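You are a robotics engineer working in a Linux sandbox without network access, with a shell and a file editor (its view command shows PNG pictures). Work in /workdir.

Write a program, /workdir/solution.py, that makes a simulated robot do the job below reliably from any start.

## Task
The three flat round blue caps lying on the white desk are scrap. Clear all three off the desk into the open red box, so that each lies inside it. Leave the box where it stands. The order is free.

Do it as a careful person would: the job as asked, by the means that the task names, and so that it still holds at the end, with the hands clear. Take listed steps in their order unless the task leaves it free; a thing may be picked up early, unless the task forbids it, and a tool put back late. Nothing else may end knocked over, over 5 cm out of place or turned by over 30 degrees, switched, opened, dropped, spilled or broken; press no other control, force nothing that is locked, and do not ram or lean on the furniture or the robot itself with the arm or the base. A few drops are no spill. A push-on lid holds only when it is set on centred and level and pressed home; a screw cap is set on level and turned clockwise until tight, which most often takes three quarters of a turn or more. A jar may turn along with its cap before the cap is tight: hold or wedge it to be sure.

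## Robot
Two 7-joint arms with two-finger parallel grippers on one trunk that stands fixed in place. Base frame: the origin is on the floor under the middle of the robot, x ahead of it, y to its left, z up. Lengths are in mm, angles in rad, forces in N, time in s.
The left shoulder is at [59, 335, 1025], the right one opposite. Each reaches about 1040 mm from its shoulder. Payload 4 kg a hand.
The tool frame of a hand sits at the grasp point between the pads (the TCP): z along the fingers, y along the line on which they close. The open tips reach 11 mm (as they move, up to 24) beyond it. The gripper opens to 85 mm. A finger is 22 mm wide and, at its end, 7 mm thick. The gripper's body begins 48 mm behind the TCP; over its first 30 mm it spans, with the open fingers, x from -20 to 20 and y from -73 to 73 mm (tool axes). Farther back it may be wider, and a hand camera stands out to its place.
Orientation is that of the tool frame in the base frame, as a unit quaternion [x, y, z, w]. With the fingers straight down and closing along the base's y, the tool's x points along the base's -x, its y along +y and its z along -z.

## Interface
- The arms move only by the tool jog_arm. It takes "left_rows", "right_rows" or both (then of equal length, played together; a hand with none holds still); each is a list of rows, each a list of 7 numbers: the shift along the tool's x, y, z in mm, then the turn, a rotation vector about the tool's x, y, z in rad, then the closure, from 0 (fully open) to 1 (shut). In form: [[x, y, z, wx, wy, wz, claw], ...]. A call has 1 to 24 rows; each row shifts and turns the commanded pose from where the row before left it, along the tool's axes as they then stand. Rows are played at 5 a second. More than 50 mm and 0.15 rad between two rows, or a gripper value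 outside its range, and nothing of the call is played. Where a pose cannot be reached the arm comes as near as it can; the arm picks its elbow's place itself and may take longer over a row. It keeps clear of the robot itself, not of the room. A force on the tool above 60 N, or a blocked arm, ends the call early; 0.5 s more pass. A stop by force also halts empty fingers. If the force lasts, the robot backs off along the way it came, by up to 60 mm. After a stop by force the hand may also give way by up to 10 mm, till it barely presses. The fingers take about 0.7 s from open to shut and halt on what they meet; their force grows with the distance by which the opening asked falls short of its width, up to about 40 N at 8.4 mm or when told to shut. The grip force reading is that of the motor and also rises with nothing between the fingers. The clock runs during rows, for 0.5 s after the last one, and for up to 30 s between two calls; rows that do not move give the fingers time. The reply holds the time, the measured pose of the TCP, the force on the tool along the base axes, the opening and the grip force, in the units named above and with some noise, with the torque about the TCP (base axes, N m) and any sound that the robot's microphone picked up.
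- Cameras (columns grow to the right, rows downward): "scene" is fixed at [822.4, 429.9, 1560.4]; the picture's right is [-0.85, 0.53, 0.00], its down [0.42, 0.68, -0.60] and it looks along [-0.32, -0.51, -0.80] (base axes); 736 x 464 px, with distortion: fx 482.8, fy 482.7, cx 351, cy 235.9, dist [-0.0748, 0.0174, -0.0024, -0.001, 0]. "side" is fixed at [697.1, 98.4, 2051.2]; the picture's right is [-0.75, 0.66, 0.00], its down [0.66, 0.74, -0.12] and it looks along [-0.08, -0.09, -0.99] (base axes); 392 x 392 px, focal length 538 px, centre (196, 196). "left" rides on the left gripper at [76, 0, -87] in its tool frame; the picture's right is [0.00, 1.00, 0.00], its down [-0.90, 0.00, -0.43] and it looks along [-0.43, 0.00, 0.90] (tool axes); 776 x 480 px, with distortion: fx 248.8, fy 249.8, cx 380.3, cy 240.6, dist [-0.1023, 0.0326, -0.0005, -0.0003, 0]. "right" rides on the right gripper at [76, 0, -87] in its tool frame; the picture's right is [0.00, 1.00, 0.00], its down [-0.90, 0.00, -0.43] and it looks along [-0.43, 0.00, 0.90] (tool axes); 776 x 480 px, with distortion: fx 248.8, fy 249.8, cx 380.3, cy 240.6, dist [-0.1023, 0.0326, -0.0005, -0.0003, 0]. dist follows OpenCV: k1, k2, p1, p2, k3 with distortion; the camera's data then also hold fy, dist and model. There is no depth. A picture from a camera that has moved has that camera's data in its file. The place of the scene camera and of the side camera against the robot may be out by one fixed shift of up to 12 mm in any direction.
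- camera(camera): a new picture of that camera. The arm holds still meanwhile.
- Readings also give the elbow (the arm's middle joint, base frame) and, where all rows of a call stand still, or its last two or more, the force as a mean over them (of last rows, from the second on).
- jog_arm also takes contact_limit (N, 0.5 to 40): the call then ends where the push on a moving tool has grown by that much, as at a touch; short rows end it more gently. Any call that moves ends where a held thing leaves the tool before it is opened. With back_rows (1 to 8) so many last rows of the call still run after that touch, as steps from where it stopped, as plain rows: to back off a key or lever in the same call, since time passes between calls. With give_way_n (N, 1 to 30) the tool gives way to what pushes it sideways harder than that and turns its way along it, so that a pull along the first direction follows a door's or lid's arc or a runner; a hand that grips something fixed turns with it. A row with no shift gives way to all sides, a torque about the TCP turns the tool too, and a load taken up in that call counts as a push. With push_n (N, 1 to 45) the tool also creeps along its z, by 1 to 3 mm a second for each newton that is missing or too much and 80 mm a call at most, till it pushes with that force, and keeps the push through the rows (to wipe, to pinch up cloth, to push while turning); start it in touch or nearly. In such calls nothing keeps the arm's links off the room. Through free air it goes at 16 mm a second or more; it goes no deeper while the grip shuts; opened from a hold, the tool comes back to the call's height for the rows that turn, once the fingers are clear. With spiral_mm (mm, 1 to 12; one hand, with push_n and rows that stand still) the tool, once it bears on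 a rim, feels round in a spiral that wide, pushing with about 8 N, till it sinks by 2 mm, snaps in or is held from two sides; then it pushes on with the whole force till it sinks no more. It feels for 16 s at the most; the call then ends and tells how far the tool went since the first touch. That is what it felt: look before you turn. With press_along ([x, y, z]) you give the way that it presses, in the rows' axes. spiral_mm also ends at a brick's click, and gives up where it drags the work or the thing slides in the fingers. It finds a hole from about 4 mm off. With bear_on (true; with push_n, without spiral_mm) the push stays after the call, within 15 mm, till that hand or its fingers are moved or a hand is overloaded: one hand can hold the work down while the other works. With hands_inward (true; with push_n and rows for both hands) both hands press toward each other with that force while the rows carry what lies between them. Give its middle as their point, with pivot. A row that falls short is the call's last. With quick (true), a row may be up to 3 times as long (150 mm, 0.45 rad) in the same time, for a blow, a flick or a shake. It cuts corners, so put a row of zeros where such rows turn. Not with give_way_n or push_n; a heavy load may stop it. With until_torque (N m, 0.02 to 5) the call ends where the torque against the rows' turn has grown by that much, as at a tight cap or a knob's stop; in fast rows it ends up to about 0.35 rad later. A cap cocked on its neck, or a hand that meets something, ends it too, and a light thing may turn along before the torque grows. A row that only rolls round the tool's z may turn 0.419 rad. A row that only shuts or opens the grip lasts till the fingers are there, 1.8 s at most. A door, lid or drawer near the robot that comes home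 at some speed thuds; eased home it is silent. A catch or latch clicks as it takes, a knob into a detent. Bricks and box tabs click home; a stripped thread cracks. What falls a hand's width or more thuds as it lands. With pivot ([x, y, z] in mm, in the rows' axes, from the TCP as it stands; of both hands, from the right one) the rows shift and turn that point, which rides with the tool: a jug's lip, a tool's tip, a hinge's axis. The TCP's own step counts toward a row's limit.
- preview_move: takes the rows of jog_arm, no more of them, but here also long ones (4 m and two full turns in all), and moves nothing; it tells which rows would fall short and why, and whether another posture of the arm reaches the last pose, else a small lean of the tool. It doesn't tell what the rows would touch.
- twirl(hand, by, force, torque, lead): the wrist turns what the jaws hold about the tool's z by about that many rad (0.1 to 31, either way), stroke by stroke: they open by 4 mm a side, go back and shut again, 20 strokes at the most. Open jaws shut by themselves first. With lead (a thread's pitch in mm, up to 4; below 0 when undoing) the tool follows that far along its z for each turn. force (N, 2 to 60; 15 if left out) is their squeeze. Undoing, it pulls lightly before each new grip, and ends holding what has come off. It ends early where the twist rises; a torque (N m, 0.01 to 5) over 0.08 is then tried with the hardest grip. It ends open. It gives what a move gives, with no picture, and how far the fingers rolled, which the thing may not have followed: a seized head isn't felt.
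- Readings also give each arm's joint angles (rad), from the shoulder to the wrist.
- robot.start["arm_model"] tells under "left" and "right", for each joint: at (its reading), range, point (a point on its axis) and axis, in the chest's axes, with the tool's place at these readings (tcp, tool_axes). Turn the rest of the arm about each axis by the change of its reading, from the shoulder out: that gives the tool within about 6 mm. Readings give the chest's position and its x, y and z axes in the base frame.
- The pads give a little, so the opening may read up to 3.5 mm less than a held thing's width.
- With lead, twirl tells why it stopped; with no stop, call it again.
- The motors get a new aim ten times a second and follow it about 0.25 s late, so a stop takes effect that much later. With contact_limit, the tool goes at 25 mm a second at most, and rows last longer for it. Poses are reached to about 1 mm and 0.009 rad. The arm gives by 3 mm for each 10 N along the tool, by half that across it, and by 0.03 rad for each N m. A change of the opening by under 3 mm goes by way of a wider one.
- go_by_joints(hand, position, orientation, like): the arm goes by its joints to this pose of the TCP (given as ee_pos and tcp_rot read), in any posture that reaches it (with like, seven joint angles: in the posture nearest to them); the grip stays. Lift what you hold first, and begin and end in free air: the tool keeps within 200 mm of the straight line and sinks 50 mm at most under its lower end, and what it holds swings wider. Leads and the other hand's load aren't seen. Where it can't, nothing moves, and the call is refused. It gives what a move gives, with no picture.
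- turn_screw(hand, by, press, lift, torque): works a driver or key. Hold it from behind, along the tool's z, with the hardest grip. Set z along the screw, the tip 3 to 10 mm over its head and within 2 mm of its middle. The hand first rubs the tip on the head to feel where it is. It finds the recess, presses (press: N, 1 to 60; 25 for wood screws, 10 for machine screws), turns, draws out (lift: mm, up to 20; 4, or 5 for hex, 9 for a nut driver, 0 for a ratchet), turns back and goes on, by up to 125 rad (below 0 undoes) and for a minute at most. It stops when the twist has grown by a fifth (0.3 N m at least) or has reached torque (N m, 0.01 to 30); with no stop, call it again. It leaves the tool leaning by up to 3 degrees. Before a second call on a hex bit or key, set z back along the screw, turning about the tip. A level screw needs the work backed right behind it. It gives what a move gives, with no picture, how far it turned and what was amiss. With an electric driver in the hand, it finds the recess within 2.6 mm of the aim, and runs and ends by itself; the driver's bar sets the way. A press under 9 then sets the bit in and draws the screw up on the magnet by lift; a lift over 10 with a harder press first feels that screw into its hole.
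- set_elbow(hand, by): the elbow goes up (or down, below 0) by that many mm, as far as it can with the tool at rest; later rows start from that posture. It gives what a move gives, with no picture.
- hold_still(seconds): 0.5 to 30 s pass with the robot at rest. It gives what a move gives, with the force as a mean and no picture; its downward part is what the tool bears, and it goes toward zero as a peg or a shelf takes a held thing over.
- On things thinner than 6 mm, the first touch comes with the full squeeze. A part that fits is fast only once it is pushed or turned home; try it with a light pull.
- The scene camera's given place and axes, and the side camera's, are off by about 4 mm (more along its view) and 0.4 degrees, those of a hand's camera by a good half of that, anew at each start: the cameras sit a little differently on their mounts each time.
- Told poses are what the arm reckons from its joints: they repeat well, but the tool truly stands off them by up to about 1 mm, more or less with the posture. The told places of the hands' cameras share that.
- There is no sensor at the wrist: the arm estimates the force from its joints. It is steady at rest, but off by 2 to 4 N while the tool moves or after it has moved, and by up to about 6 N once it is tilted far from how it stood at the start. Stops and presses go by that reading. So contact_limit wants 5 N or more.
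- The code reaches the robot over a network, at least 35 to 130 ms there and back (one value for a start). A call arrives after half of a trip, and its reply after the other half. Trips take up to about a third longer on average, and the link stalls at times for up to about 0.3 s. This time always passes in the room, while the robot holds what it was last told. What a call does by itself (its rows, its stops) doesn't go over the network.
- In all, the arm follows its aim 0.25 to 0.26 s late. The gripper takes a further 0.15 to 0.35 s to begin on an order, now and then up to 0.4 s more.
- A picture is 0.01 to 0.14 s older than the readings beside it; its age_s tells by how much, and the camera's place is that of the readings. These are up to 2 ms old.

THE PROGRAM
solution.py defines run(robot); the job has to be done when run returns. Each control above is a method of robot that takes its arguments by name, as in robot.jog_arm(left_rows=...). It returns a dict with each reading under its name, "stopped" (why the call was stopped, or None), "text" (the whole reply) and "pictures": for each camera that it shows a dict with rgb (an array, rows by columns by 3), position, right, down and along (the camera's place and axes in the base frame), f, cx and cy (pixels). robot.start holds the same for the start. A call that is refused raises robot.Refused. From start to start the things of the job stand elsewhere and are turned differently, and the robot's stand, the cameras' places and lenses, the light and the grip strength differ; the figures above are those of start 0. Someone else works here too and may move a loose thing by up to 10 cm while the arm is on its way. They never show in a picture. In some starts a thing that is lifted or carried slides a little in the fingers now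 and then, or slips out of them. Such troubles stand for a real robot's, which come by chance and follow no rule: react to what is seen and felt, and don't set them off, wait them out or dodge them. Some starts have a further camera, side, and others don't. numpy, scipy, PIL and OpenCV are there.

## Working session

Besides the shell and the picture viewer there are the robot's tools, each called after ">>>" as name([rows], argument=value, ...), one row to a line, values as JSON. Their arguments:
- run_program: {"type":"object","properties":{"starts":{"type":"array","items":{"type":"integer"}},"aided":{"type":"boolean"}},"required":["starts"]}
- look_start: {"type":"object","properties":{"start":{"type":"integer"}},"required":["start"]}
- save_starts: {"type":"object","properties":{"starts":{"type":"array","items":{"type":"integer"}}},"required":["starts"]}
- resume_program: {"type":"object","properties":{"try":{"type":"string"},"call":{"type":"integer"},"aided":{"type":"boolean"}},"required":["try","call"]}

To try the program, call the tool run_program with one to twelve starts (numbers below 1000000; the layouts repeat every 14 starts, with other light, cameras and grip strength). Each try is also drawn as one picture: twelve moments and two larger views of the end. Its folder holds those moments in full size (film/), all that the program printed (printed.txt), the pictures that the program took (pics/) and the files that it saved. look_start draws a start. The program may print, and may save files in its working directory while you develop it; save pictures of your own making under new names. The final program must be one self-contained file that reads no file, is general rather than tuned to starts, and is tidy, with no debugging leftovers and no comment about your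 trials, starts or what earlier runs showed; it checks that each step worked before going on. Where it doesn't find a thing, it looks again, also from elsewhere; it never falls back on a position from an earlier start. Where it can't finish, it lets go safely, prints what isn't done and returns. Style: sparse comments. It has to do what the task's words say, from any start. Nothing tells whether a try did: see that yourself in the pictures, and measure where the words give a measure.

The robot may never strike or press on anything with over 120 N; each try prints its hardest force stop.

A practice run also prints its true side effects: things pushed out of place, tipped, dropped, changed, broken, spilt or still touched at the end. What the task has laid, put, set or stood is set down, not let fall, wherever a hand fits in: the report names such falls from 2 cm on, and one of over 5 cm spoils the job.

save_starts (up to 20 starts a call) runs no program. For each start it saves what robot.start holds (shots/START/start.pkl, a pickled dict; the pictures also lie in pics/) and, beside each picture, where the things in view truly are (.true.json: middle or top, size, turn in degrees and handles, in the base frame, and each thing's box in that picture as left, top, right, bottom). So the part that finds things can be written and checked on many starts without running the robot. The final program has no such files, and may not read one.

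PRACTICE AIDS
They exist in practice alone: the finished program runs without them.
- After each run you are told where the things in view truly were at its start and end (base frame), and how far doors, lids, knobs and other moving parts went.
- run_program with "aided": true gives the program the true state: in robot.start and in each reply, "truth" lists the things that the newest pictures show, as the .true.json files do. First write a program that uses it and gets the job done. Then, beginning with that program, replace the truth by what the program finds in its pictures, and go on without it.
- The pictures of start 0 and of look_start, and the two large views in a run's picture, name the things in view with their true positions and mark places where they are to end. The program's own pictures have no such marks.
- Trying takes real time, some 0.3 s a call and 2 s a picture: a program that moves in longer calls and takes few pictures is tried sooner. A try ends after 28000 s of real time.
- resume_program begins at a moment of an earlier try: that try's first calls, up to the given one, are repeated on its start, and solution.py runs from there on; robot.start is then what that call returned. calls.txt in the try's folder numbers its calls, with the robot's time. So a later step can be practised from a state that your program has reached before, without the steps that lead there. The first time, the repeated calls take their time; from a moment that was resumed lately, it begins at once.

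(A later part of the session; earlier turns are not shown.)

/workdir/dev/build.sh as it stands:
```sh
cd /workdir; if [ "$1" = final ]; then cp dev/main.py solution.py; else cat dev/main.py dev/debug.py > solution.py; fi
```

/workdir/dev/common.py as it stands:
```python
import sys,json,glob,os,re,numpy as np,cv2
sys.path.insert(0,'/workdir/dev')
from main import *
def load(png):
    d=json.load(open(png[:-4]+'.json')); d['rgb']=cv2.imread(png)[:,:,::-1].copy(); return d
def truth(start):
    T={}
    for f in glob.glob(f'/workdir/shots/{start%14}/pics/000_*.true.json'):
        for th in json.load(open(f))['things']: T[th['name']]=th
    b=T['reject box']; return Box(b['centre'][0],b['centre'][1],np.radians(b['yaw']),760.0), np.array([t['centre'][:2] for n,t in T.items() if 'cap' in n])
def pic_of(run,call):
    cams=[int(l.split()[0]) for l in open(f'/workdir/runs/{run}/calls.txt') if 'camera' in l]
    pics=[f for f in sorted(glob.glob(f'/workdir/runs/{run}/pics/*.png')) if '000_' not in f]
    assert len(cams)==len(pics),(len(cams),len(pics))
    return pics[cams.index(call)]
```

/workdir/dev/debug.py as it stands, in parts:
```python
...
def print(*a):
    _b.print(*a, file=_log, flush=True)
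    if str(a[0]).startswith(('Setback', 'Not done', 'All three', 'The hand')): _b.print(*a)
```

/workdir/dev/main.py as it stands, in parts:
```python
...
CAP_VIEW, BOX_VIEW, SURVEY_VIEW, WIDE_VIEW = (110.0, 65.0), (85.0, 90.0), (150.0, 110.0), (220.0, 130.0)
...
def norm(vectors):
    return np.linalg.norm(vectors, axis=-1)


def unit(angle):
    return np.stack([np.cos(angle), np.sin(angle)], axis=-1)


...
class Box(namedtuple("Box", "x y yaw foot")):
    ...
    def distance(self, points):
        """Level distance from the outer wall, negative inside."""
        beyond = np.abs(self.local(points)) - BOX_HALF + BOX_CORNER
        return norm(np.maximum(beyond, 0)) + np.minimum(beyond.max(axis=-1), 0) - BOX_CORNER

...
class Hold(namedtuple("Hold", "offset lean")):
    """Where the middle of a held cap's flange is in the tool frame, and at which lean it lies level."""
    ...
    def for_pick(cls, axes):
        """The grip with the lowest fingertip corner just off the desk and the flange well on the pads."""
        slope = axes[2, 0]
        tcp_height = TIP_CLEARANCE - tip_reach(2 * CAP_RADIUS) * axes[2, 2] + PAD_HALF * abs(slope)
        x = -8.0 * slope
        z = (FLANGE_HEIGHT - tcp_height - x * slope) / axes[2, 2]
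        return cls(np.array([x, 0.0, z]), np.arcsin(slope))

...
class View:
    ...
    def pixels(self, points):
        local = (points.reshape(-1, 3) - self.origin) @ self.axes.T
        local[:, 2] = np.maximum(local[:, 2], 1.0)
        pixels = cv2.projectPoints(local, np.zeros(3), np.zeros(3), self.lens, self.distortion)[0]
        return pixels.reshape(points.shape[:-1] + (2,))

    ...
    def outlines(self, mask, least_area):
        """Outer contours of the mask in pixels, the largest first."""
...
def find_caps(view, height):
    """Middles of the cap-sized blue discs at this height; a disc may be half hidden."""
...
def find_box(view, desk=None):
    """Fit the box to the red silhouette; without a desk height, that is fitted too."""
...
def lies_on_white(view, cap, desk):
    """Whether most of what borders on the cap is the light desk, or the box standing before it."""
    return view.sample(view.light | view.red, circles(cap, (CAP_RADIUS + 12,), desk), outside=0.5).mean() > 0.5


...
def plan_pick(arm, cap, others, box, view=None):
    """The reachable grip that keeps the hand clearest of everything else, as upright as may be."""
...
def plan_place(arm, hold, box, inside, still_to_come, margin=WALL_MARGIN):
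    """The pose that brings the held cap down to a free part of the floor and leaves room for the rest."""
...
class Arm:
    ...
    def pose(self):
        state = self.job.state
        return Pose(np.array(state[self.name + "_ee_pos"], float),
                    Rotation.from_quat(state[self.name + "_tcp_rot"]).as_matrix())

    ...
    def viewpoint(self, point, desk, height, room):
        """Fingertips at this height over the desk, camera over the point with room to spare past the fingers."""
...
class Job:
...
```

>>> run_program(starts=[31,32,33,34,35,36])

```text
start 31: the program ran to its end; ended at 185 s after 130 calls; force stops 0; side effects: none; picture: runs/011_start31/film.png
truly, at the start (base frame, mm): dispensed cylinder cap middle [644.0, 120.0, 764.0], turned -110.0 degrees; reject box middle [748.0, -78.0, 787.0], turned 78.0 degrees; stray cylinder cap middle [576.0, -36.0, 764.0], turned -54.0 degrees; cylinder cap middle [591.0, -165.0, 764.0], turned 117.0 degrees
truly, at the end (base frame, mm): dispensed cylinder cap middle [774.0, -50.0, 768.0], turned -157.0 degrees; reject box middle [748.0, -78.0, 787.0], turned 78.0 degrees; stray cylinder cap middle [733.0, -76.0, 768.0], turned -96.0 degrees; cylinder cap middle [761.0, -117.0, 768.0], turned 150.0 degrees; air shut-off valve middle [409.0, 712.0, 934.0], turned to 90.0 degrees (shut 0.0, open 90.0); pressure knob middle [342.0, 711.0, 934.0], turned to 90.0 degrees (shut -90.0, open 90.0); emergency stop middle [494.0, 698.0, 888.0], slid to 0.0 (shut 0.0, open 7.0)
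truly, parts that move: air shut-off valve turns from 0 (shut) to 90 (open) degrees: 90 at the start, 90 to 90 on the way, 90 at the end; pressure knob turns from -90 (shut) to 90 (open) degrees: 90 at the start, 90 to 90 on the way, 90 at the end; emergency stop slides from 0 (shut) to 7 (open) mm: 0 at the start, 0 to 0 on the way, 0 at the end; enter key slides from 0 (shut) to 2 (open) mm: -0 at the start, -0 to -0 on the way, -0 at the end; laptop lid turns from 0 (shut) to 130 (open) degrees: 112 at the start, 112 to 112 on the way, 112 at the end
Setback INJECTED drop at [590.5, -166.2, 843.4] 0.0
Setback: the cap slipped out of the fingers
Setback INJECTED drop at [643.1, 118.9, 859.6] 0.0
Setback: the cap slipped out of the fingers
All three caps lie in the box.

start 32: the program ran to its end; ended at 178 s after 119 calls; force stops 0; side effects: none; picture: runs/011_start32/film.png
truly, at the start (base frame, mm): dispensed cylinder cap middle [729.0, 87.0, 764.0], turned 25.0 degrees; reject box middle [588.0, -48.0, 787.0], turned 0.0 degrees; stray cylinder cap middle [675.0, -160.0, 764.0], turned -24.0 degrees; cylinder cap middle [525.0, -142.0, 764.0], turned 49.0 degrees; network plug middle [832.0, -254.0, 774.0], turned -94.0 degrees
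truly, at the end (base frame, mm): dispensed cylinder cap middle [583.0, -29.0, 768.0], turned 51.0 degrees; reject box middle [588.0, -48.0, 787.0], turned 0.0 degrees; stray cylinder cap middle [558.0, -69.0, 768.0], turned 76.0 degrees; cylinder cap middle [616.0, -64.0, 768.0], turned 76.0 degrees; air shut-off valve middle [358.0, 662.0, 934.0], turned to 90.0 degrees (shut 0.0, open 90.0); emergency stop middle [444.0, 648.0, 888.0], slid to 0.0 (shut 0.0, open 7.0); pressure knob middle [291.0, 661.0, 934.0], turned to 90.0 degrees (shut -90.0, open 90.0); stopper switch middle [444.0, 704.0, 870.0], turned to 0.0 degrees (shut 0.0, open 60.0); belt selector middle [515.0, 701.0, 870.0], turned to 0.0 degrees (shut -50.0, open 50.0); main switch middle [648.0, 650.0, 869.0], turned to 90.0 degrees (shut 0.0, open 90.0); reset key middle [584.0, 695.0, 865.0], slid to -0.0 (shut 0.0, open 3.0)
truly, parts that move: air shut-off valve turns from 0 (shut) to 90 (open) degrees: 90 at the start, 90 to 90 on the way, 90 at the end; emergency stop slides from 0 (shut) to 7 (open) mm: 0 at the start, 0 to 0 on the way, 0 at the end; pressure knob turns from -90 (shut) to 90 (open) degrees: 90 at the start, 90 to 90 on the way, 90 at the end; stopper switch turns from 0 (shut) to 60 (open) degrees: 0 at the start, 0 to 0 on the way, 0 at the end; belt selector turns from -50 (shut) to 50 (open) degrees: 0 at the start, 0 to 0 on the way, 0 at the end; main switch turns from 0 (shut) to 90 (open) degrees: 90 at the start, 90 to 90 on the way, 90 at the end; reset key slides from 0 (shut) to 3 (open) mm: -0 at the start, -0 to -0 on the way, -0 at the end; cap pusher slides from 0 (shut) to 80 (open) mm: 0 at the start, 0 to 0 on the way, 0 at the end
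Setback INJECTED drop at [593.7, 28.4, 863.6] 0.0
Setback: the cap slipped out of the fingers
Setback: the cap is no longer where it was seen
Setback INJECTED drop at [582.7, -65.3, 815.5] 0.0
Setback: the cap slipped out of the fingers
All three caps lie in the box.

start 33: the program ran to its end; ended at 197 s after 138 calls; force stops 0; side effects: none; picture: runs/011_start33/film.png
truly, at the start (base frame, mm): dispensed cylinder cap middle [690.0, 156.0, 764.0], turned -117.0 degrees; reject box middle [700.0, -53.0, 787.0], turned 95.0 degrees; stray cylinder cap middle [545.0, -65.0, 764.0], turned -146.0 degrees; cylinder cap middle [522.0, 31.0, 764.0], turned 135.0 degrees; air shut-off valve middle [359.0, 712.0, 934.0], turned to 90.0 degrees (shut 0.0, open 90.0); pressure knob middle [292.0, 711.0, 934.0], turned to 90.0 degrees (shut -90.0, open 90.0); emergency stop middle [444.0, 698.0, 888.0], slid to 0.0 (shut 0.0, open 7.0); stopper switch middle [444.0, 754.0, 870.0], turned to 0.0 degrees (shut 0.0, open 60.0); belt selector middle [515.0, 751.0, 870.0], turned to 0.0 degrees (shut -50.0, open 50.0); reset key middle [584.0, 745.0, 865.0], slid to -0.0 (shut 0.0, open 3.0); cleaning brush middle [470.0, 825.0, 817.0], turned 180.0 degrees; spring feed key middle [622.0, 745.0, 865.0], slid to -0.0 (shut 0.0, open 3.0); main switch middle [648.0, 700.0, 869.0], turned to 90.0 degrees (shut 0.0, open 90.0); cap feed key middle [660.0, 745.0, 865.0], slid to -0.0 (shut 0.0, open 3.0); test key middle [560.0, 894.0, 845.0], slid to -0.0 (shut 0.0, open 3.0); leak tester guard middle [620.0, 883.0, 867.0], turned to 0.0 degrees (shut 0.0, open 100.0)
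truly, at the end (base frame, mm): dispensed cylinder cap middle [718.0, -50.0, 768.0], turned -163.0 degrees; reject box middle [700.0, -53.0, 787.0], turned 95.0 degrees; stray cylinder cap middle [686.0, -83.0, 768.0], turned -163.0 degrees; cylinder cap middle [682.0, -26.0, 768.0], turned 102.0 degrees; air shut-off valve middle [359.0, 712.0, 934.0], turned to 90.0 degrees (shut 0.0, open 90.0); pressure knob middle [292.0, 711.0, 934.0], turned to 90.0 degrees (shut -90.0, open 90.0)
truly, parts that move: air shut-off valve turns from 0 (shut) to 90 (open) degrees: 90 at the start, 90 to 90 on the way, 90 at the end; pressure knob turns from -90 (shut) to 90 (open) degrees: 90 at the start, 90 to 90 on the way, 90 at the end; emergency stop slides from 0 (shut) to 7 (open) mm: 0 at the start, 0 to 0 on the way, 0 at the end; stopper switch turns from 0 (shut) to 60 (open) degrees: 0 at the start, 0 to 0 on the way, 0 at the end; belt selector turns from -50 (shut) to 50 (open) degrees: 0 at the start, 0 to 0 on the way, 0 at the end; reset key slides from 0 (shut) to 3 (open) mm: -0 at the start, -0 to -0 on the way, -0 at the end; spring feed key slides from 0 (shut) to 3 (open) mm: -0 at the start, -0 to -0 on the way, -0 at the end; main switch turns from 0 (shut) to 90 (open) degrees: 90 at the start, 90 to 90 on the way, 90 at the end
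Setback: the cap is no longer where it was seen
Setback INJECTED drop at [546.5, -61.3, 845.8] 0.0
Setback: the cap slipped out of the fingers
Setback INJECTED drop at [522.6, 35.5, 808.3] 0.0
Setback: the cap slipped out of the fingers
All three caps lie in the box.

start 34: the program ran to its end; ended at 139 s after 97 calls; force stops 0; side effects: none; picture: runs/011_start34/film.png
truly, at the start (base frame, mm): dispensed cylinder cap middle [670.0, -121.0, 764.0], turned -139.0 degrees; reject box middle [770.0, 50.0, 787.0], turned -90.0 degrees; stray cylinder cap middle [641.0, 123.0, 764.0], turned 104.0 degrees; cylinder cap middle [571.0, 154.0, 764.0], turned 142.0 degrees
truly, at the end (base frame, mm): dispensed cylinder cap middle [765.0, 43.0, 768.0], turned -102.0 degrees; reject box middle [770.0, 50.0, 787.0], turned -90.0 degrees; stray cylinder cap middle [781.0, 5.0, 768.0], turned -158.0 degrees; cylinder cap middle [790.0, 84.0, 768.0], turned 117.0 degrees; air shut-off valve middle [409.0, 762.0, 934.0], turned to 90.0 degrees (shut 0.0, open 90.0); pressure knob middle [342.0, 761.0, 934.0], turned to 90.0 degrees (shut -90.0, open 90.0)
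truly, parts that move: air shut-off valve turns from 0 (shut) to 90 (open) degrees: 90 at the start, 90 to 90 on the way, 90 at the end; pressure knob turns from -90 (shut) to 90 (open) degrees: 90 at the start, 90 to 90 on the way, 90 at the end; enter key slides from 0 (shut) to 2 (open) mm: -0 at the start, -0 to -0 on the way, -0 at the end
Setback: the cap is no longer where it was seen
Setback INJECTED drop at [782.9, 23.4, 863.7] 0.0
Setback: the cap slipped out of the fingers
All three caps lie in the box.

start 35: the program ran to its end; ended at 185 s after 136 calls; force stops 0; side effects: none; picture: runs/011_start35/film.png
truly, at the start (base frame, mm): dispensed cylinder cap middle [707.0, 125.0, 764.0], turned -163.0 degrees; reject box middle [690.0, 9.0, 787.0], turned 91.0 degrees; stray cylinder cap middle [527.0, 126.0, 764.0], turned 41.0 degrees; cylinder cap middle [605.0, -163.0, 764.0], turned -67.0 degrees
truly, at the end (base frame, mm): dispensed cylinder cap middle [710.0, 10.0, 768.0], turned 10.0 degrees; reject box middle [690.0, 9.0, 787.0], turned 91.0 degrees; stray cylinder cap middle [675.0, -20.0, 768.0], turned 66.0 degrees; cylinder cap middle [673.0, 35.0, 768.0], turned -84.0 degrees
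truly, parts that move: emergency stop slides from 0 (shut) to 7 (open) mm: 0 at the start, 0 to 0 on the way, 0 at the end; air shut-off valve turns from 0 (shut) to 90 (open) degrees: 90 at the start, 90 to 90 on the way, 90 at the end; pressure knob turns from -90 (shut) to 90 (open) degrees: 90 at the start, 90 to 90 on the way, 90 at the end; cap pusher slides from 0 (shut) to 80 (open) mm: 0 at the start, 0 to 0 on the way, 0 at the end
Setback: the cap is no longer where it was seen
Setback INJECTED drop at [603.7, -160.7, 859.8] 0.0
Setback: the cap slipped out of the fingers
Setback INJECTED drop at [623.0, 46.2, 867.7] 0.0
Setback: the cap slipped out of the fingers
All three caps lie in the box.

start 36: the program ran to its end; ended at 147 s after 108 calls; force stops 0; side effects: none; picture: runs/011_start36/film.png
truly, at the start (base frame, mm): dispensed cylinder cap middle [593.0, -100.0, 764.0], turned -174.0 degrees; reject box middle [720.0, 0.0, 787.0], turned -90.0 degrees; stray cylinder cap middle [532.0, 172.0, 764.0], turned -178.0 degrees; cylinder cap middle [523.0, -12.0, 764.0], turned 121.0 degrees
truly, at the end (base frame, mm): dispensed cylinder cap middle [700.0, 11.0, 768.0], turned -46.0 degrees; reject box middle [720.0, 0.0, 787.0], turned -90.0 degrees; stray cylinder cap middle [739.0, 31.0, 768.0], turned -167.0 degrees; cylinder cap middle [736.0, -15.0, 768.0], turned 89.0 degrees; air shut-off valve middle [359.0, 712.0, 934.0], turned to 90.0 degrees (shut 0.0, open 90.0)
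truly, parts that move: emergency stop slides from 0 (shut) to 7 (open) mm: 0 at the start, 0 to 0 on the way, 0 at the end; air shut-off valve turns from 0 (shut) to 90 (open) degrees: 90 at the start, 90 to 90 on the way, 90 at the end; pressure knob turns from -90 (shut) to 90 (open) degrees: 90 at the start, 90 to 90 on the way, 90 at the end
Setback INJECTED drop at [530.0, 172.6, 842.9] 0.0
Setback: the cap slipped out of the fingers
Setback INJECTED drop at [692.2, -9.5, 862.3] 0.0
Setback: the cap slipped out of the fingers
All three caps lie in the box.
```

```bash
cd /workdir; sh dev/build.sh; cat dev/t3.py | head -30; cat > dev/t9.py <<'E'
from common import *
import pickle
from multiprocessing import Pool
class R:
    Refused=Exception
def job(i):
    r=R(); r.start=pickle.load(open(f'shots/{i}/start.pkl','rb')); J=Job(r)
    box,caps=truth(i); J.box=box; J.desk=760.; rng=np.random.default_rng(i); out=[]; n=0
    while n<14:
        k=rng.integers(3); c=caps[k]+rng.uniform(40,100)*unit(rng.uniform(0,7)); others=[o for j,o in enumerate(caps) if j!=k]
        if box.distance(c)<21 or min(norm(np.array(others)-c))<41 or c[0]<490: continue
        n+=1; res=[]
        for a in J.arms:
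            p=plan_pick(a,c,others,box); vp=a.viewpoint(c,760.,*CAP_VIEW)
            pl=p and plan_place(a,Hold.for_pick(p.pose.axes),box,[],0)
            res.append((None if p is None else round(p.cost), vp is not None, pl is not None))
        if not any(x[0] is not None and x[0]<25 and x[1] and x[2] for x in res) or any(x[0] is not None and x[2] and not x[1] for x in res): out.append((i,np.round(c).tolist(),round(float(box.distance(c))-20),res))
    return out
with Pool(2) as p:
    for o in p.map(job,range(14)):
        for x in o: print(x)
E
time python3 dev/t9.py
```

```text
import sys,pickle,json,time,numpy as np
sys.path.insert(0,'dev')
from main import *
class R: Refused=KeyError
for i in range(14):
    s=pickle.load(open(f'shots/{i}/start.pkl','rb'))
    T={}
    for c in s['pictures']:
        for th in json.load(open(f'shots/{i}/pics/000_{c}.true.json'))['things']: T[th['name']]=th
    tb=T['reject box']; tc=[np.array(t['centre'][:2]) for n,t in T.items() if 'cap' in n]
    r=R(); r.start=s; j=Job(r); j.box=Box(*tb['centre'][:2],np.radians(tb['yaw']),760.); j.desk=760.
    line=[]
    for c,p in s['pictures'].items():
        v=View(p); b=find_box(v)
        line.append(f"{c} {None if b is None else round(b.foot-760)} {[round(float(norm(np.array(tc)-k).min())) for k in j.caps_in(v)[0]]}")
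    print(i,' | '.join(line))
    inside=[]
    while tc:
        t0=time.time()
        arm,cap=j.choose(tc,inside); j.arm=arm
        tc=[c for c in tc if c is not cap]
        pk=plan_pick(arm,cap,tc,j.box); h=Hold.for_pick(pk.pose.axes)
        pl=plan_place(arm,h,j.box,inside,len(tc))
        m=pl.pose.position+pl.pose.axes@h.offset; inside.append(m[:2])
        hd,t=heading_and_tilt(pk.pose.axes); hd2,t2=heading_and_tilt(pl.pose.axes)
        sl=np.degrees(np.arccos(min(1,(pl.pose.axes@h.axes)[2,2])))
        print(f"    {arm.name:5} pick c={pk.cost:.0f} h={np.degrees(hd):.0f} lean={np.degrees(norm(t)):.0f} place c={pl.cost:.0f} uv={np.round(j.box.local(m))} drop={m[2]-769:.1f} h={np.degrees(hd2):.0f} tilt={np.degrees(norm(t2)):.0f} slant={sl:.0f} dmin={min([norm(m[:2]-k) for k in inside[:-1]],default=99):.0f} t={time.time()-t0:.1f}")
(0, [859.0, -38.0], 28, [(None, True, False), (None, True, False)])
real	0m29.704s
user	0m53.446s
sys	0m0.181s
```

```bash
cd /workdir && for d in runs/0{06,09,10,11}_*; do [ -f $d/pics/000_side.png ] || echo -n "noside:$d "; done; echo; cat > dev/inject2.py <<'E'

# ---- development: pretend that the box was moved ----
_rng = np.random.default_rng()
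_n = [0]; _lie = [None]
def _shift(job, lo, hi):
    d = _rng.uniform(lo, hi) * unit(_rng.uniform(1.6, 4.7))
    job.box = job.box._replace(x=job.box.x + d[0], y=job.box.y + d[1])
    print('Setback INJECTED box shift', _n[0], np.round(d))
_place, _look, _moved = Job.place, Job.look_into_box, box_has_moved
def _p(job, *a):
    _n[0] += 1
    if _n[0] == 1: _shift(job, 70, 100)
    elif _n[0] <= 3: _lie[0] = _n[0]
    return _place(job, *a)
def _l(job, *a):
    v = _look(job, *a)
    if _lie[0] in (2, 3):
        _shift(job, 30, 80); _lie[0] = 'blind' if _lie[0] == 3 else None
    return v
def box_has_moved(*a):
    if _lie[0] == 'blind': _lie[0] = None; return False
    return _moved(*a)
Job.place, Job.look_into_box = _p, _l
E
sh dev/build.sh; cat dev/inject2.py >> solution.py
```

```text
(no output)
```

>>> run_program(starts=[38,42,43,44])

```text
start 38: the program ran to its end; ended at 159 s after 115 calls; force stops 0; side effects: none; picture: runs/012_start38/film.png
truly, at the start (base frame, mm): dispensed cylinder cap middle [528.0, 7.0, 764.0], turned 110.0 degrees; reject box middle [679.0, 46.0, 787.0], turned -48.0 degrees; stray cylinder cap middle [588.0, 208.0, 764.0], turned 92.0 degrees; cylinder cap middle [542.0, -133.0, 764.0], turned -118.0 degrees
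truly, at the end (base frame, mm): dispensed cylinder cap middle [687.0, 14.0, 768.0], turned -173.0 degrees; reject box middle [680.0, 45.0, 787.0], turned -48.0 degrees; stray cylinder cap middle [653.0, 55.0, 768.0], turned 144.0 degrees; cylinder cap middle [693.0, 59.0, 768.0], turned -45.0 degrees; emergency stop middle [444.0, 748.0, 888.0], slid to 0.0 (shut 0.0, open 7.0)
truly, parts that move: emergency stop slides from 0 (shut) to 7 (open) mm: 0 at the start, 0 to 0 on the way, 0 at the end; air shut-off valve turns from 0 (shut) to 90 (open) degrees: 90 at the start, 90 to 90 on the way, 90 at the end; enter key slides from 0 (shut) to 2 (open) mm: -0 at the start, -0 to -0 on the way, -0 at the end
Setback: the cap is no longer where it was seen
Setback INJECTED box shift 1 [-54. -72.]
Setback INJECTED box shift 2 [-23.  60.]
Setback INJECTED box shift 3 [-21. -24.]
All three caps lie in the box.

start 42: the program ran to its end; ended at 162 s after 117 calls; force stops 0; side effects: none; picture: runs/012_start42/film.png
truly, at the start (base frame, mm): dispensed cylinder cap middle [631.0, -82.0, 764.0], turned 123.0 degrees; reject box middle [770.0, 50.0, 787.0], turned -90.0 degrees; stray cylinder cap middle [742.0, 164.0, 764.0], turned 68.0 degrees; cylinder cap middle [776.0, -93.0, 764.0], turned -140.0 degrees
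truly, at the end (base frame, mm): dispensed cylinder cap middle [758.0, 41.0, 768.0], turned 160.0 degrees; reject box middle [770.0, 50.0, 787.0], turned -90.0 degrees; stray cylinder cap middle [790.0, 17.0, 768.0], turned 83.0 degrees; cylinder cap middle [787.0, 82.0, 768.0], turned -161.0 degrees
truly, parts that move: air shut-off valve turns from 0 (shut) to 90 (open) degrees: 90 at the start, 90 to 90 on the way, 90 at the end; pressure knob turns from -90 (shut) to 90 (open) degrees: 90 at the start, 90 to 90 on the way, 90 at the end; enter key slides from 0 (shut) to 2 (open) mm: -0 at the start, -0 to -0 on the way, -0 at the end; laptop lid turns from 0 (shut) to 130 (open) degrees: 112 at the start, 112 to 112 on the way, 112 at the end
Setback INJECTED box shift 1 [-67.  44.]
Setback: the cap is no longer where it was seen
Setback INJECTED box shift 2 [-12. -45.]
Setback INJECTED box shift 3 [-19.  57.]
All three caps lie in the box.

start 43: the program ran to its end; ended at 149 s after 110 calls; force stops 0; side effects: none; picture: runs/012_start43/film.png
truly, at the start (base frame, mm): dispensed cylinder cap middle [731.0, -139.0, 764.0], turned -63.0 degrees; reject box middle [667.0, 51.0, 787.0], turned 94.0 degrees; stray cylinder cap middle [529.0, 61.0, 764.0], turned 85.0 degrees; cylinder cap middle [610.0, -182.0, 764.0], turned 25.0 degrees
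truly, at the end (base frame, mm): dispensed cylinder cap middle [648.0, 85.0, 768.0], turned -75.0 degrees; reject box middle [667.0, 51.0, 787.0], turned 94.0 degrees; stray cylinder cap middle [656.0, 24.0, 768.0], turned 58.0 degrees; cylinder cap middle [685.0, 57.0, 768.0], turned 16.0 degrees; air shut-off valve middle [359.0, 712.0, 934.0], turned to 90.0 degrees (shut 0.0, open 90.0); emergency stop middle [444.0, 698.0, 888.0], slid to 0.0 (shut 0.0, open 7.0); pressure knob middle [292.0, 711.0, 934.0], turned to 90.0 degrees (shut -90.0, open 90.0)
truly, parts that move: air shut-off valve turns from 0 (shut) to 90 (open) degrees: 90 at the start, 90 to 90 on the way, 90 at the end; emergency stop slides from 0 (shut) to 7 (open) mm: 0 at the start, 0 to 0 on the way, 0 at the end; pressure knob turns from -90 (shut) to 90 (open) degrees: 90 at the start, 90 to 90 on the way, 90 at the end; enter key slides from 0 (shut) to 2 (open) mm: -0 at the start, -0 to -0 on the way, -0 at the end; laptop lid turns from 0 (shut) to 130 (open) degrees: 112 at the start, 112 to 112 on the way, 112 at the end
Setback INJECTED box shift 1 [-79. -11.]
Setback INJECTED box shift 2 [-13. -45.]
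Setback INJECTED box shift 3 [-27.  24.]
All three caps lie in the box.

start 44: the program ran to its end; ended at 128 s after 101 calls; force stops 0; side effects: none; picture: runs/012_start44/film.png
truly, at the start (base frame, mm): dispensed cylinder cap middle [521.0, -118.0, 764.0], turned 83.0 degrees; reject box middle [720.0, 0.0, 787.0], turned -90.0 degrees; stray cylinder cap middle [635.0, 142.0, 764.0], turned -104.0 degrees; cylinder cap middle [713.0, -154.0, 764.0], turned -7.0 degrees
truly, at the end (base frame, mm): dispensed cylinder cap middle [742.0, -37.0, 768.0], turned 55.0 degrees; reject box middle [720.0, -3.0, 787.0], turned -90.0 degrees; stray cylinder cap middle [711.0, -33.0, 773.0], turned -143.0 degrees; cylinder cap middle [739.0, 23.0, 768.0], turned -11.0 degrees; air shut-off valve middle [359.0, 712.0, 934.0], turned to 90.0 degrees (shut 0.0, open 90.0); emergency stop middle [444.0, 698.0, 888.0], slid to 0.0 (shut 0.0, open 7.0); pressure knob middle [292.0, 711.0, 934.0], turned to 90.0 degrees (shut -90.0, open 90.0)
truly, parts that move: emergency stop slides from 0 (shut) to 7 (open) mm: 0 at the start, 0 to 0 on the way, 0 at the end; air shut-off valve turns from 0 (shut) to 90 (open) degrees: 90 at the start, 90 to 90 on the way, 90 at the end; pressure knob turns from -90 (shut) to 90 (open) degrees: 90 at the start, 90 to 90 on the way, 90 at the end; enter key slides from 0 (shut) to 2 (open) mm: -0 at the start, -0 to -0 on the way, -0 at the end; laptop lid turns from 0 (shut) to 130 (open) degrees: 112 at the start, 112 to 112 on the way, 112 at the end
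Setback INJECTED box shift 1 [-82. -45.]
Setback INJECTED box shift 2 [-60. -34.]
Setback INJECTED box shift 3 [-28. -19.]
All three caps lie in the box.
```

```bash
cd /workdir; for f in runs/0{06,09,10,11,12}_*/log.txt; do grep -m1 "box" $f | grep -q None && echo -n "$f "; done; echo; cat > dev/inject3.py <<'E'

# ---- development: fewer fixed cameras ----
import os as _os
_init = Job.__init__
def _i(job, robot):
    _init(job, robot)
    job.fixed_cameras.pop('side', None)
    if int(robot.start['left_ee_pos'][0] * 10) % 2:
        job.fixed_cameras.clear()
    print('Setback INJECTED cameras', list(job.fixed_cameras))
Job.__init__ = _i
E
sh dev/build.sh; cat dev/inject3.py >> solution.py
```

```text
runs/006_start6/log.txt runs/010_start29/log.txt runs/011_start32/log.txt 
```

>>> run_program(starts=[45,46,48,54,56])

```text
start 45: the program ran to its end; ended at 136 s after 96 calls; force stops 0; side effects: none; picture: runs/013_start45/film.png
truly, at the start (base frame, mm): dispensed cylinder cap middle [644.0, 120.0, 764.0], turned -110.0 degrees; reject box middle [748.0, -78.0, 787.0], turned 78.0 degrees; stray cylinder cap middle [576.0, -36.0, 764.0], turned -54.0 degrees; cylinder cap middle [591.0, -165.0, 764.0], turned 117.0 degrees
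truly, at the end (base frame, mm): dispensed cylinder cap middle [772.0, -43.0, 768.0], turned -155.0 degrees; reject box middle [748.0, -78.0, 787.0], turned 78.0 degrees; stray cylinder cap middle [733.0, -72.0, 768.0], turned -96.0 degrees; cylinder cap middle [761.0, -108.0, 768.0], turned 72.0 degrees; emergency stop middle [494.0, 698.0, 888.0], slid to 0.0 (shut 0.0, open 7.0)
truly, parts that move: emergency stop slides from 0 (shut) to 7 (open) mm: 0 at the start, 0 to 0 on the way, 0 at the end; air shut-off valve turns from 0 (shut) to 90 (open) degrees: 90 at the start, 90 to 90 on the way, 90 at the end; pressure knob turns from -90 (shut) to 90 (open) degrees: 90 at the start, 90 to 90 on the way, 90 at the end; enter key slides from 0 (shut) to 2 (open) mm: -0 at the start, -0 to -0 on the way, -0 at the end; laptop lid turns from 0 (shut) to 130 (open) degrees: 112 at the start, 112 to 112 on the way, 112 at the end
Setback INJECTED cameras ['scene']
Setback: the cap is no longer where it was seen
All three caps lie in the box.

start 46: the program ran to its end; ended at 127 s after 83 calls; force stops 0; side effects: none; picture: runs/013_start46/film.png
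truly, at the start (base frame, mm): dispensed cylinder cap middle [729.0, 87.0, 764.0], turned 25.0 degrees; reject box middle [588.0, -48.0, 787.0], turned 0.0 degrees; stray cylinder cap middle [675.0, -160.0, 764.0], turned -24.0 degrees; cylinder cap middle [525.0, -142.0, 764.0], turned 49.0 degrees; air shut-off valve middle [359.0, 662.0, 934.0], turned to 90.0 degrees (shut 0.0, open 90.0); emergency stop middle [444.0, 648.0, 888.0], slid to 0.0 (shut 0.0, open 7.0); pressure knob middle [292.0, 661.0, 934.0], turned to 90.0 degrees (shut -90.0, open 90.0); stopper switch middle [444.0, 704.0, 870.0], turned to 0.0 degrees (shut 0.0, open 60.0); belt selector middle [515.0, 701.0, 870.0], turned to 0.0 degrees (shut -50.0, open 50.0); reset key middle [584.0, 695.0, 865.0], slid to -0.0 (shut 0.0, open 3.0); spring feed key middle [622.0, 695.0, 865.0], slid to -0.0 (shut 0.0, open 3.0); cleaning brush middle [470.0, 775.0, 817.0], turned 180.0 degrees; main switch middle [648.0, 650.0, 869.0], turned to 90.0 degrees (shut 0.0, open 90.0); cap feed key middle [660.0, 695.0, 865.0], slid to -0.0 (shut 0.0, open 3.0); test key middle [560.0, 844.0, 845.0], slid to -0.0 (shut 0.0, open 3.0); leak tester guard middle [620.0, 833.0, 867.0], turned to 0.0 degrees (shut 0.0, open 100.0)
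truly, at the end (base frame, mm): dispensed cylinder cap middle [729.0, 87.0, 764.0], turned 25.0 degrees; reject box middle [588.0, -48.0, 787.0], turned 0.0 degrees; stray cylinder cap middle [588.0, -33.0, 768.0], turned 79.0 degrees; cylinder cap middle [557.0, -66.0, 768.0], turned 78.0 degrees; air shut-off valve middle [359.0, 662.0, 934.0], turned to 90.0 degrees (shut 0.0, open 90.0); emergency stop middle [444.0, 648.0, 888.0], slid to 0.0 (shut 0.0, open 7.0); pressure knob middle [292.0, 661.0, 934.0], turned to 90.0 degrees (shut -90.0, open 90.0); stopper switch middle [444.0, 704.0, 870.0], turned to 0.0 degrees (shut 0.0, open 60.0); belt selector middle [515.0, 701.0, 870.0], turned to 0.0 degrees (shut -50.0, open 50.0); main switch middle [648.0, 650.0, 869.0], turned to 90.0 degrees (shut 0.0, open 90.0); reset key middle [584.0, 695.0, 865.0], slid to -0.0 (shut 0.0, open 3.0)
truly, parts that move: air shut-off valve turns from 0 (shut) to 90 (open) degrees: 90 at the start, 90 to 90 on the way, 90 at the end; emergency stop slides from 0 (shut) to 7 (open) mm: 0 at the start, 0 to 0 on the way, 0 at the end; pressure knob turns from -90 (shut) to 90 (open) degrees: 90 at the start, 90 to 90 on the way, 90 at the end; stopper switch turns from 0 (shut) to 60 (open) degrees: 0 at the start, 0 to 0 on the way, 0 at the end; belt selector turns from -50 (shut) to 50 (open) degrees: 0 at the start, 0 to 0 on the way, 0 at the end; reset key slides from 0 (shut) to 3 (open) mm: -0 at the start, -0 to -0 on the way, -0 at the end; spring feed key slides from 0 (shut) to 3 (open) mm: -0 at the start, -0 to -0 on the way, -0 at the end; main switch turns from 0 (shut) to 90 (open) degrees: 90 at the start, 90 to 90 on the way, 90 at the end
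Setback INJECTED cameras []
Not done: 2 of 3 caps seen in the box, 0 on the desk.

start 48: the program ran to its end; ended at 140 s after 91 calls; force stops 0; side effects: none; picture: runs/013_start48/film.png
truly, at the start (base frame, mm): dispensed cylinder cap middle [670.0, -121.0, 764.0], turned -139.0 degrees; reject box middle [770.0, 50.0, 787.0], turned -90.0 degrees; stray cylinder cap middle [641.0, 123.0, 764.0], turned 104.0 degrees; cylinder cap middle [571.0, 154.0, 764.0], turned 142.0 degrees
truly, at the end (base frame, mm): dispensed cylinder cap middle [757.0, 47.0, 768.0], turned -103.0 degrees; reject box middle [770.0, 50.0, 787.0], turned -90.0 degrees; stray cylinder cap middle [789.0, 85.0, 768.0], turned 81.0 degrees; cylinder cap middle [791.0, 19.0, 768.0], turned 164.0 degrees
truly, parts that move: air shut-off valve turns from 0 (shut) to 90 (open) degrees: 90 at the start, 90 to 90 on the way, 90 at the end; enter key slides from 0 (shut) to 2 (open) mm: -0 at the start, -0 to -0 on the way, -0 at the end
Setback INJECTED cameras ['scene']
All three caps lie in the box.

start 54: the program ran to its end; ended at 121 s after 88 calls; force stops 0; side effects: none; picture: runs/013_start54/film.png
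truly, at the start (base frame, mm): dispensed cylinder cap middle [619.0, -89.0, 764.0], turned -64.0 degrees; reject box middle [704.0, 137.0, 787.0], turned -90.0 degrees; stray cylinder cap middle [547.0, 105.0, 764.0], turned 16.0 degrees; cylinder cap middle [706.0, -17.0, 764.0], turned -44.0 degrees
truly, at the end (base frame, mm): dispensed cylinder cap middle [691.0, 110.0, 768.0], turned -34.0 degrees; reject box middle [704.0, 137.0, 787.0], turned -90.0 degrees; stray cylinder cap middle [692.0, 167.0, 768.0], turned 34.0 degrees; cylinder cap middle [725.0, 138.0, 768.0], turned -11.0 degrees; emergency stop middle [444.0, 698.0, 888.0], slid to 0.0 (shut 0.0, open 7.0)
truly, parts that move: emergency stop slides from 0 (shut) to 7 (open) mm: 0 at the start, 0 to 0 on the way, 0 at the end; air shut-off valve turns from 0 (shut) to 90 (open) degrees: 90 at the start, 90 to 90 on the way, 90 at the end; pressure knob turns from -90 (shut) to 90 (open) degrees: 90 at the start, 90 to 90 on the way, 90 at the end; cap pusher slides from 0 (shut) to 80 (open) mm: 0 at the start, 0 to 0 on the way, 0 at the end
Setback INJECTED cameras ['scene']
All three caps lie in the box.

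start 56: the program ran to its end; ended at 131 s after 90 calls; force stops 0; side effects: none; picture: runs/013_start56/film.png
truly, at the start (base frame, mm): dispensed cylinder cap middle [631.0, -82.0, 764.0], turned 123.0 degrees; reject box middle [770.0, 50.0, 787.0], turned -90.0 degrees; stray cylinder cap middle [742.0, 164.0, 764.0], turned 68.0 degrees; cylinder cap middle [776.0, -93.0, 764.0], turned -140.0 degrees
truly, at the end (base frame, mm): dispensed cylinder cap middle [791.0, 21.0, 770.0], turned 148.0 degrees; reject box middle [770.0, 50.0, 787.0], turned -90.0 degrees; stray cylinder cap middle [762.0, 43.0, 768.0], turned 144.0 degrees; cylinder cap middle [790.0, 86.0, 768.0], turned 175.0 degrees
truly, parts that move: air shut-off valve turns from 0 (shut) to 90 (open) degrees: 90 at the start, 90 to 90 on the way, 90 at the end; pressure knob turns from -90 (shut) to 90 (open) degrees: 90 at the start, 90 to 90 on the way, 90 at the end; enter key slides from 0 (shut) to 2 (open) mm: -0 at the start, -0 to -0 on the way, -0 at the end; laptop lid turns from 0 (shut) to 130 (open) degrees: 112 at the start, 112 to 112 on the way, 112 at the end
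Setback INJECTED cameras ['scene']
All three caps lie in the box.
```

```bash
cd /workdir && dev/lg runs/013_start46/log.txt | tail -14; python3 - <<'E'
import sys; sys.path.insert(0,'dev')
from common import *
fs=sorted(glob.glob('runs/013_start46/pics/*.png'))[-4:]; ims=[]
for f in fs:
    p=load(f); v=View(p); im=p['rgb'][:,:,::-1].copy(); q=v.pixels(np.array([[729.,87,766]]))[0]
    print(f,v.origin,np.round(q),np.round(find_caps(v,766)).tolist(),lies_on_white(v,np.array([729.,87]),760))
    cv2.circle(im,tuple(int(x) for x in q),25,(0,255,255),1); ims.append(cv2.resize(im,None,fx=.7,fy=.7,interpolation=cv2.INTER_AREA))
cv2.imwrite('dev/search.png',np.vstack([np.hstack(ims[:2]),np.hstack(ims[2:])]))
E
```

```text
  t=114.9 right rows=9  p=[521.8,-85.2,932.6] w=58.3 F=[0.3,0.5,-0.6] q4=1.401 
    box [590.0,-49.0,0.0,760.0]
    adopt [590.0,-49.0,0.0,759.9] cam [2.5,-1.7,-5.3]
    caps desk [] box [[590.6,-33.6],[559.4,-66.9]]
  t=116.7 right rows=4  p=[397.2,-92.6,1003.0] w=58.3 F=[0.8,0.6,0.0] q4=1.651 
    caps desk [] box [[559.5,-66.0],[590.9,-32.7]]
  t=118.5 right rows=4  p=[417.6,-239.5,1003.4] w=58.3 F=[0.3,1.4,-0.1] q4=1.782 
    caps desk [] box [[560.2,-67.1]]
  t=121.5 right rows=7  p=[435.5,28.5,1001.0] w=58.3 F=[1.1,0.3,1.0] q4=1.267 
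    caps desk [] box [[559.3,-65.8],[590.0,-31.6]]
  t=124.2 right rows=5  p=[580.8,-80.4,1003.6] w=58.3 F=[0.6,-0.9,-0.5] q4=1.005 
    caps desk [] box [[589.8,-33.2],[559.8,-66.8]]
  t=127.3 right rows=7  p=[418.5,-335.2,1053.4] w=58.3 F=[0.3,-0.5,0.2] q4=1.695 
Not done: 2 of 3 caps seen in the box,0 on the desk.
runs/013_start46/pics/093_right.png [ 459.   -49.6 1091.6] [ 491. -811.] [[558.0, -69.0], [590.0, -35.0]] False
runs/013_start46/pics/095_right.png [ 490.4 -219.8 1090.8] [ -703. -1711.] [[558.0, -70.0]] False
runs/013_start46/pics/098_right.png [ 489.7   80.9 1088.8] [559. -93.] [[558.0, -68.0], [589.0, -34.0]] False
runs/013_start46/pics/100_right.png [ 648.4  -48.1 1091.2] [295. -12.] [[588.0, -36.0], [559.0, -69.0]] True
```

View /workdir/dev/search.png

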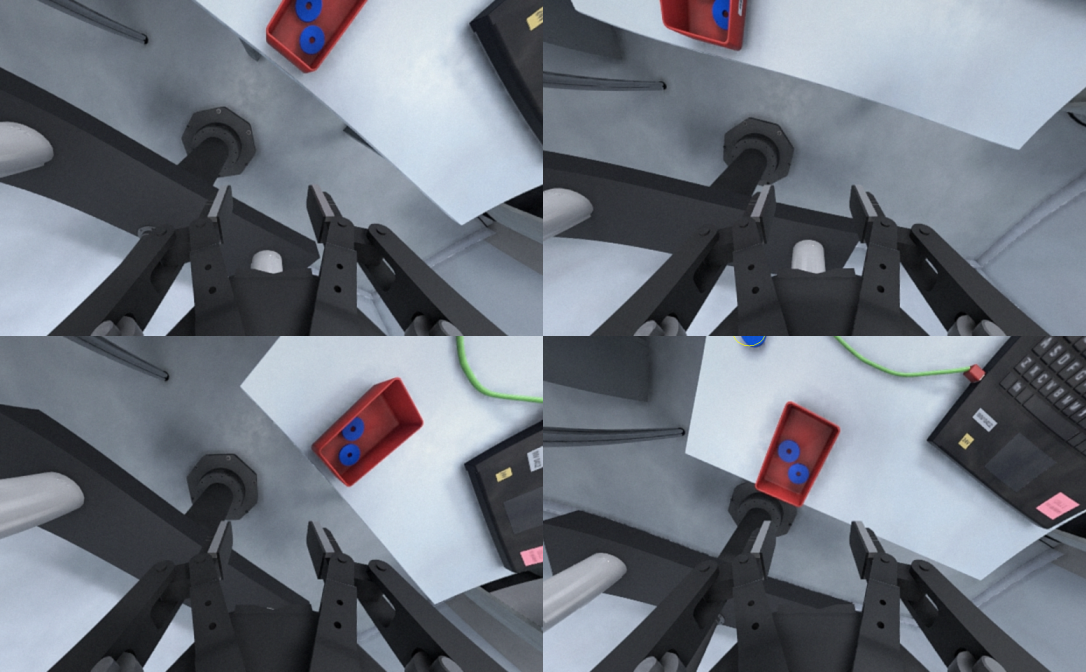

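```bash
cd /workdir && python3 - <<'E'
import sys; sys.path.insert(0,'dev')
from common import *
ims=[]
for r in ('006_start6','010_start29','011_start32'):
    f=[f for f in sorted(glob.glob(f'runs/{r}/pics/*_scene.png')) if '000_' not in f][0]
    p=load(f); v=View(p); im=p['rgb'][:,:,::-1].copy(); m=im.copy(); m[v.red]=(0,255,255)
    o=v.outlines(v.red,150); print(r,[(round(cv2.contourArea(x)),x.mean(0).round().tolist()) for x in o],find_box(v,760.))
    c=np.rint(v.pixels(np.array([[*truth(int(r.split('start')[1]))[0].middle,790.]]))[0]).astype(int)
    ims.append(np.vstack([cv2.resize(x[c[1]-50:c[1]+50,c[0]-70:c[0]+70],None,fx=2.5,fy=2.5,interpolation=cv2.INTER_CUBIC) for x in (im,m)]))
cv2.imwrite('dev/scene.png',np.hstack(ims))
E
```

```text
006_start6 [(5098, [389.0, 362.0]), (841, [73.0, 400.0]), (264, [692.0, 193.0])] Box(x=np.float64(773.394149923917), y=np.float64(49.36285610595777), yaw=np.float64(-1.5578059326444806), foot=760.0)
010_start29 [(6122, [276.0, 368.0]), (275, [169.0, 179.0])] Box(x=np.float64(669.3623700328952), y=np.float64(43.114141959480506), yaw=np.float64(-1.517488139709433), foot=760.0)
011_start32 [(6723, [344.0, 333.0]), (300, [680.0, 163.0]), (163, [661.0, 119.0])] Box(x=np.float64(588.9012236101335), y=np.float64(-55.41002422167207), yaw=np.float64(-0.0028467945783132716), foot=760.0)
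```

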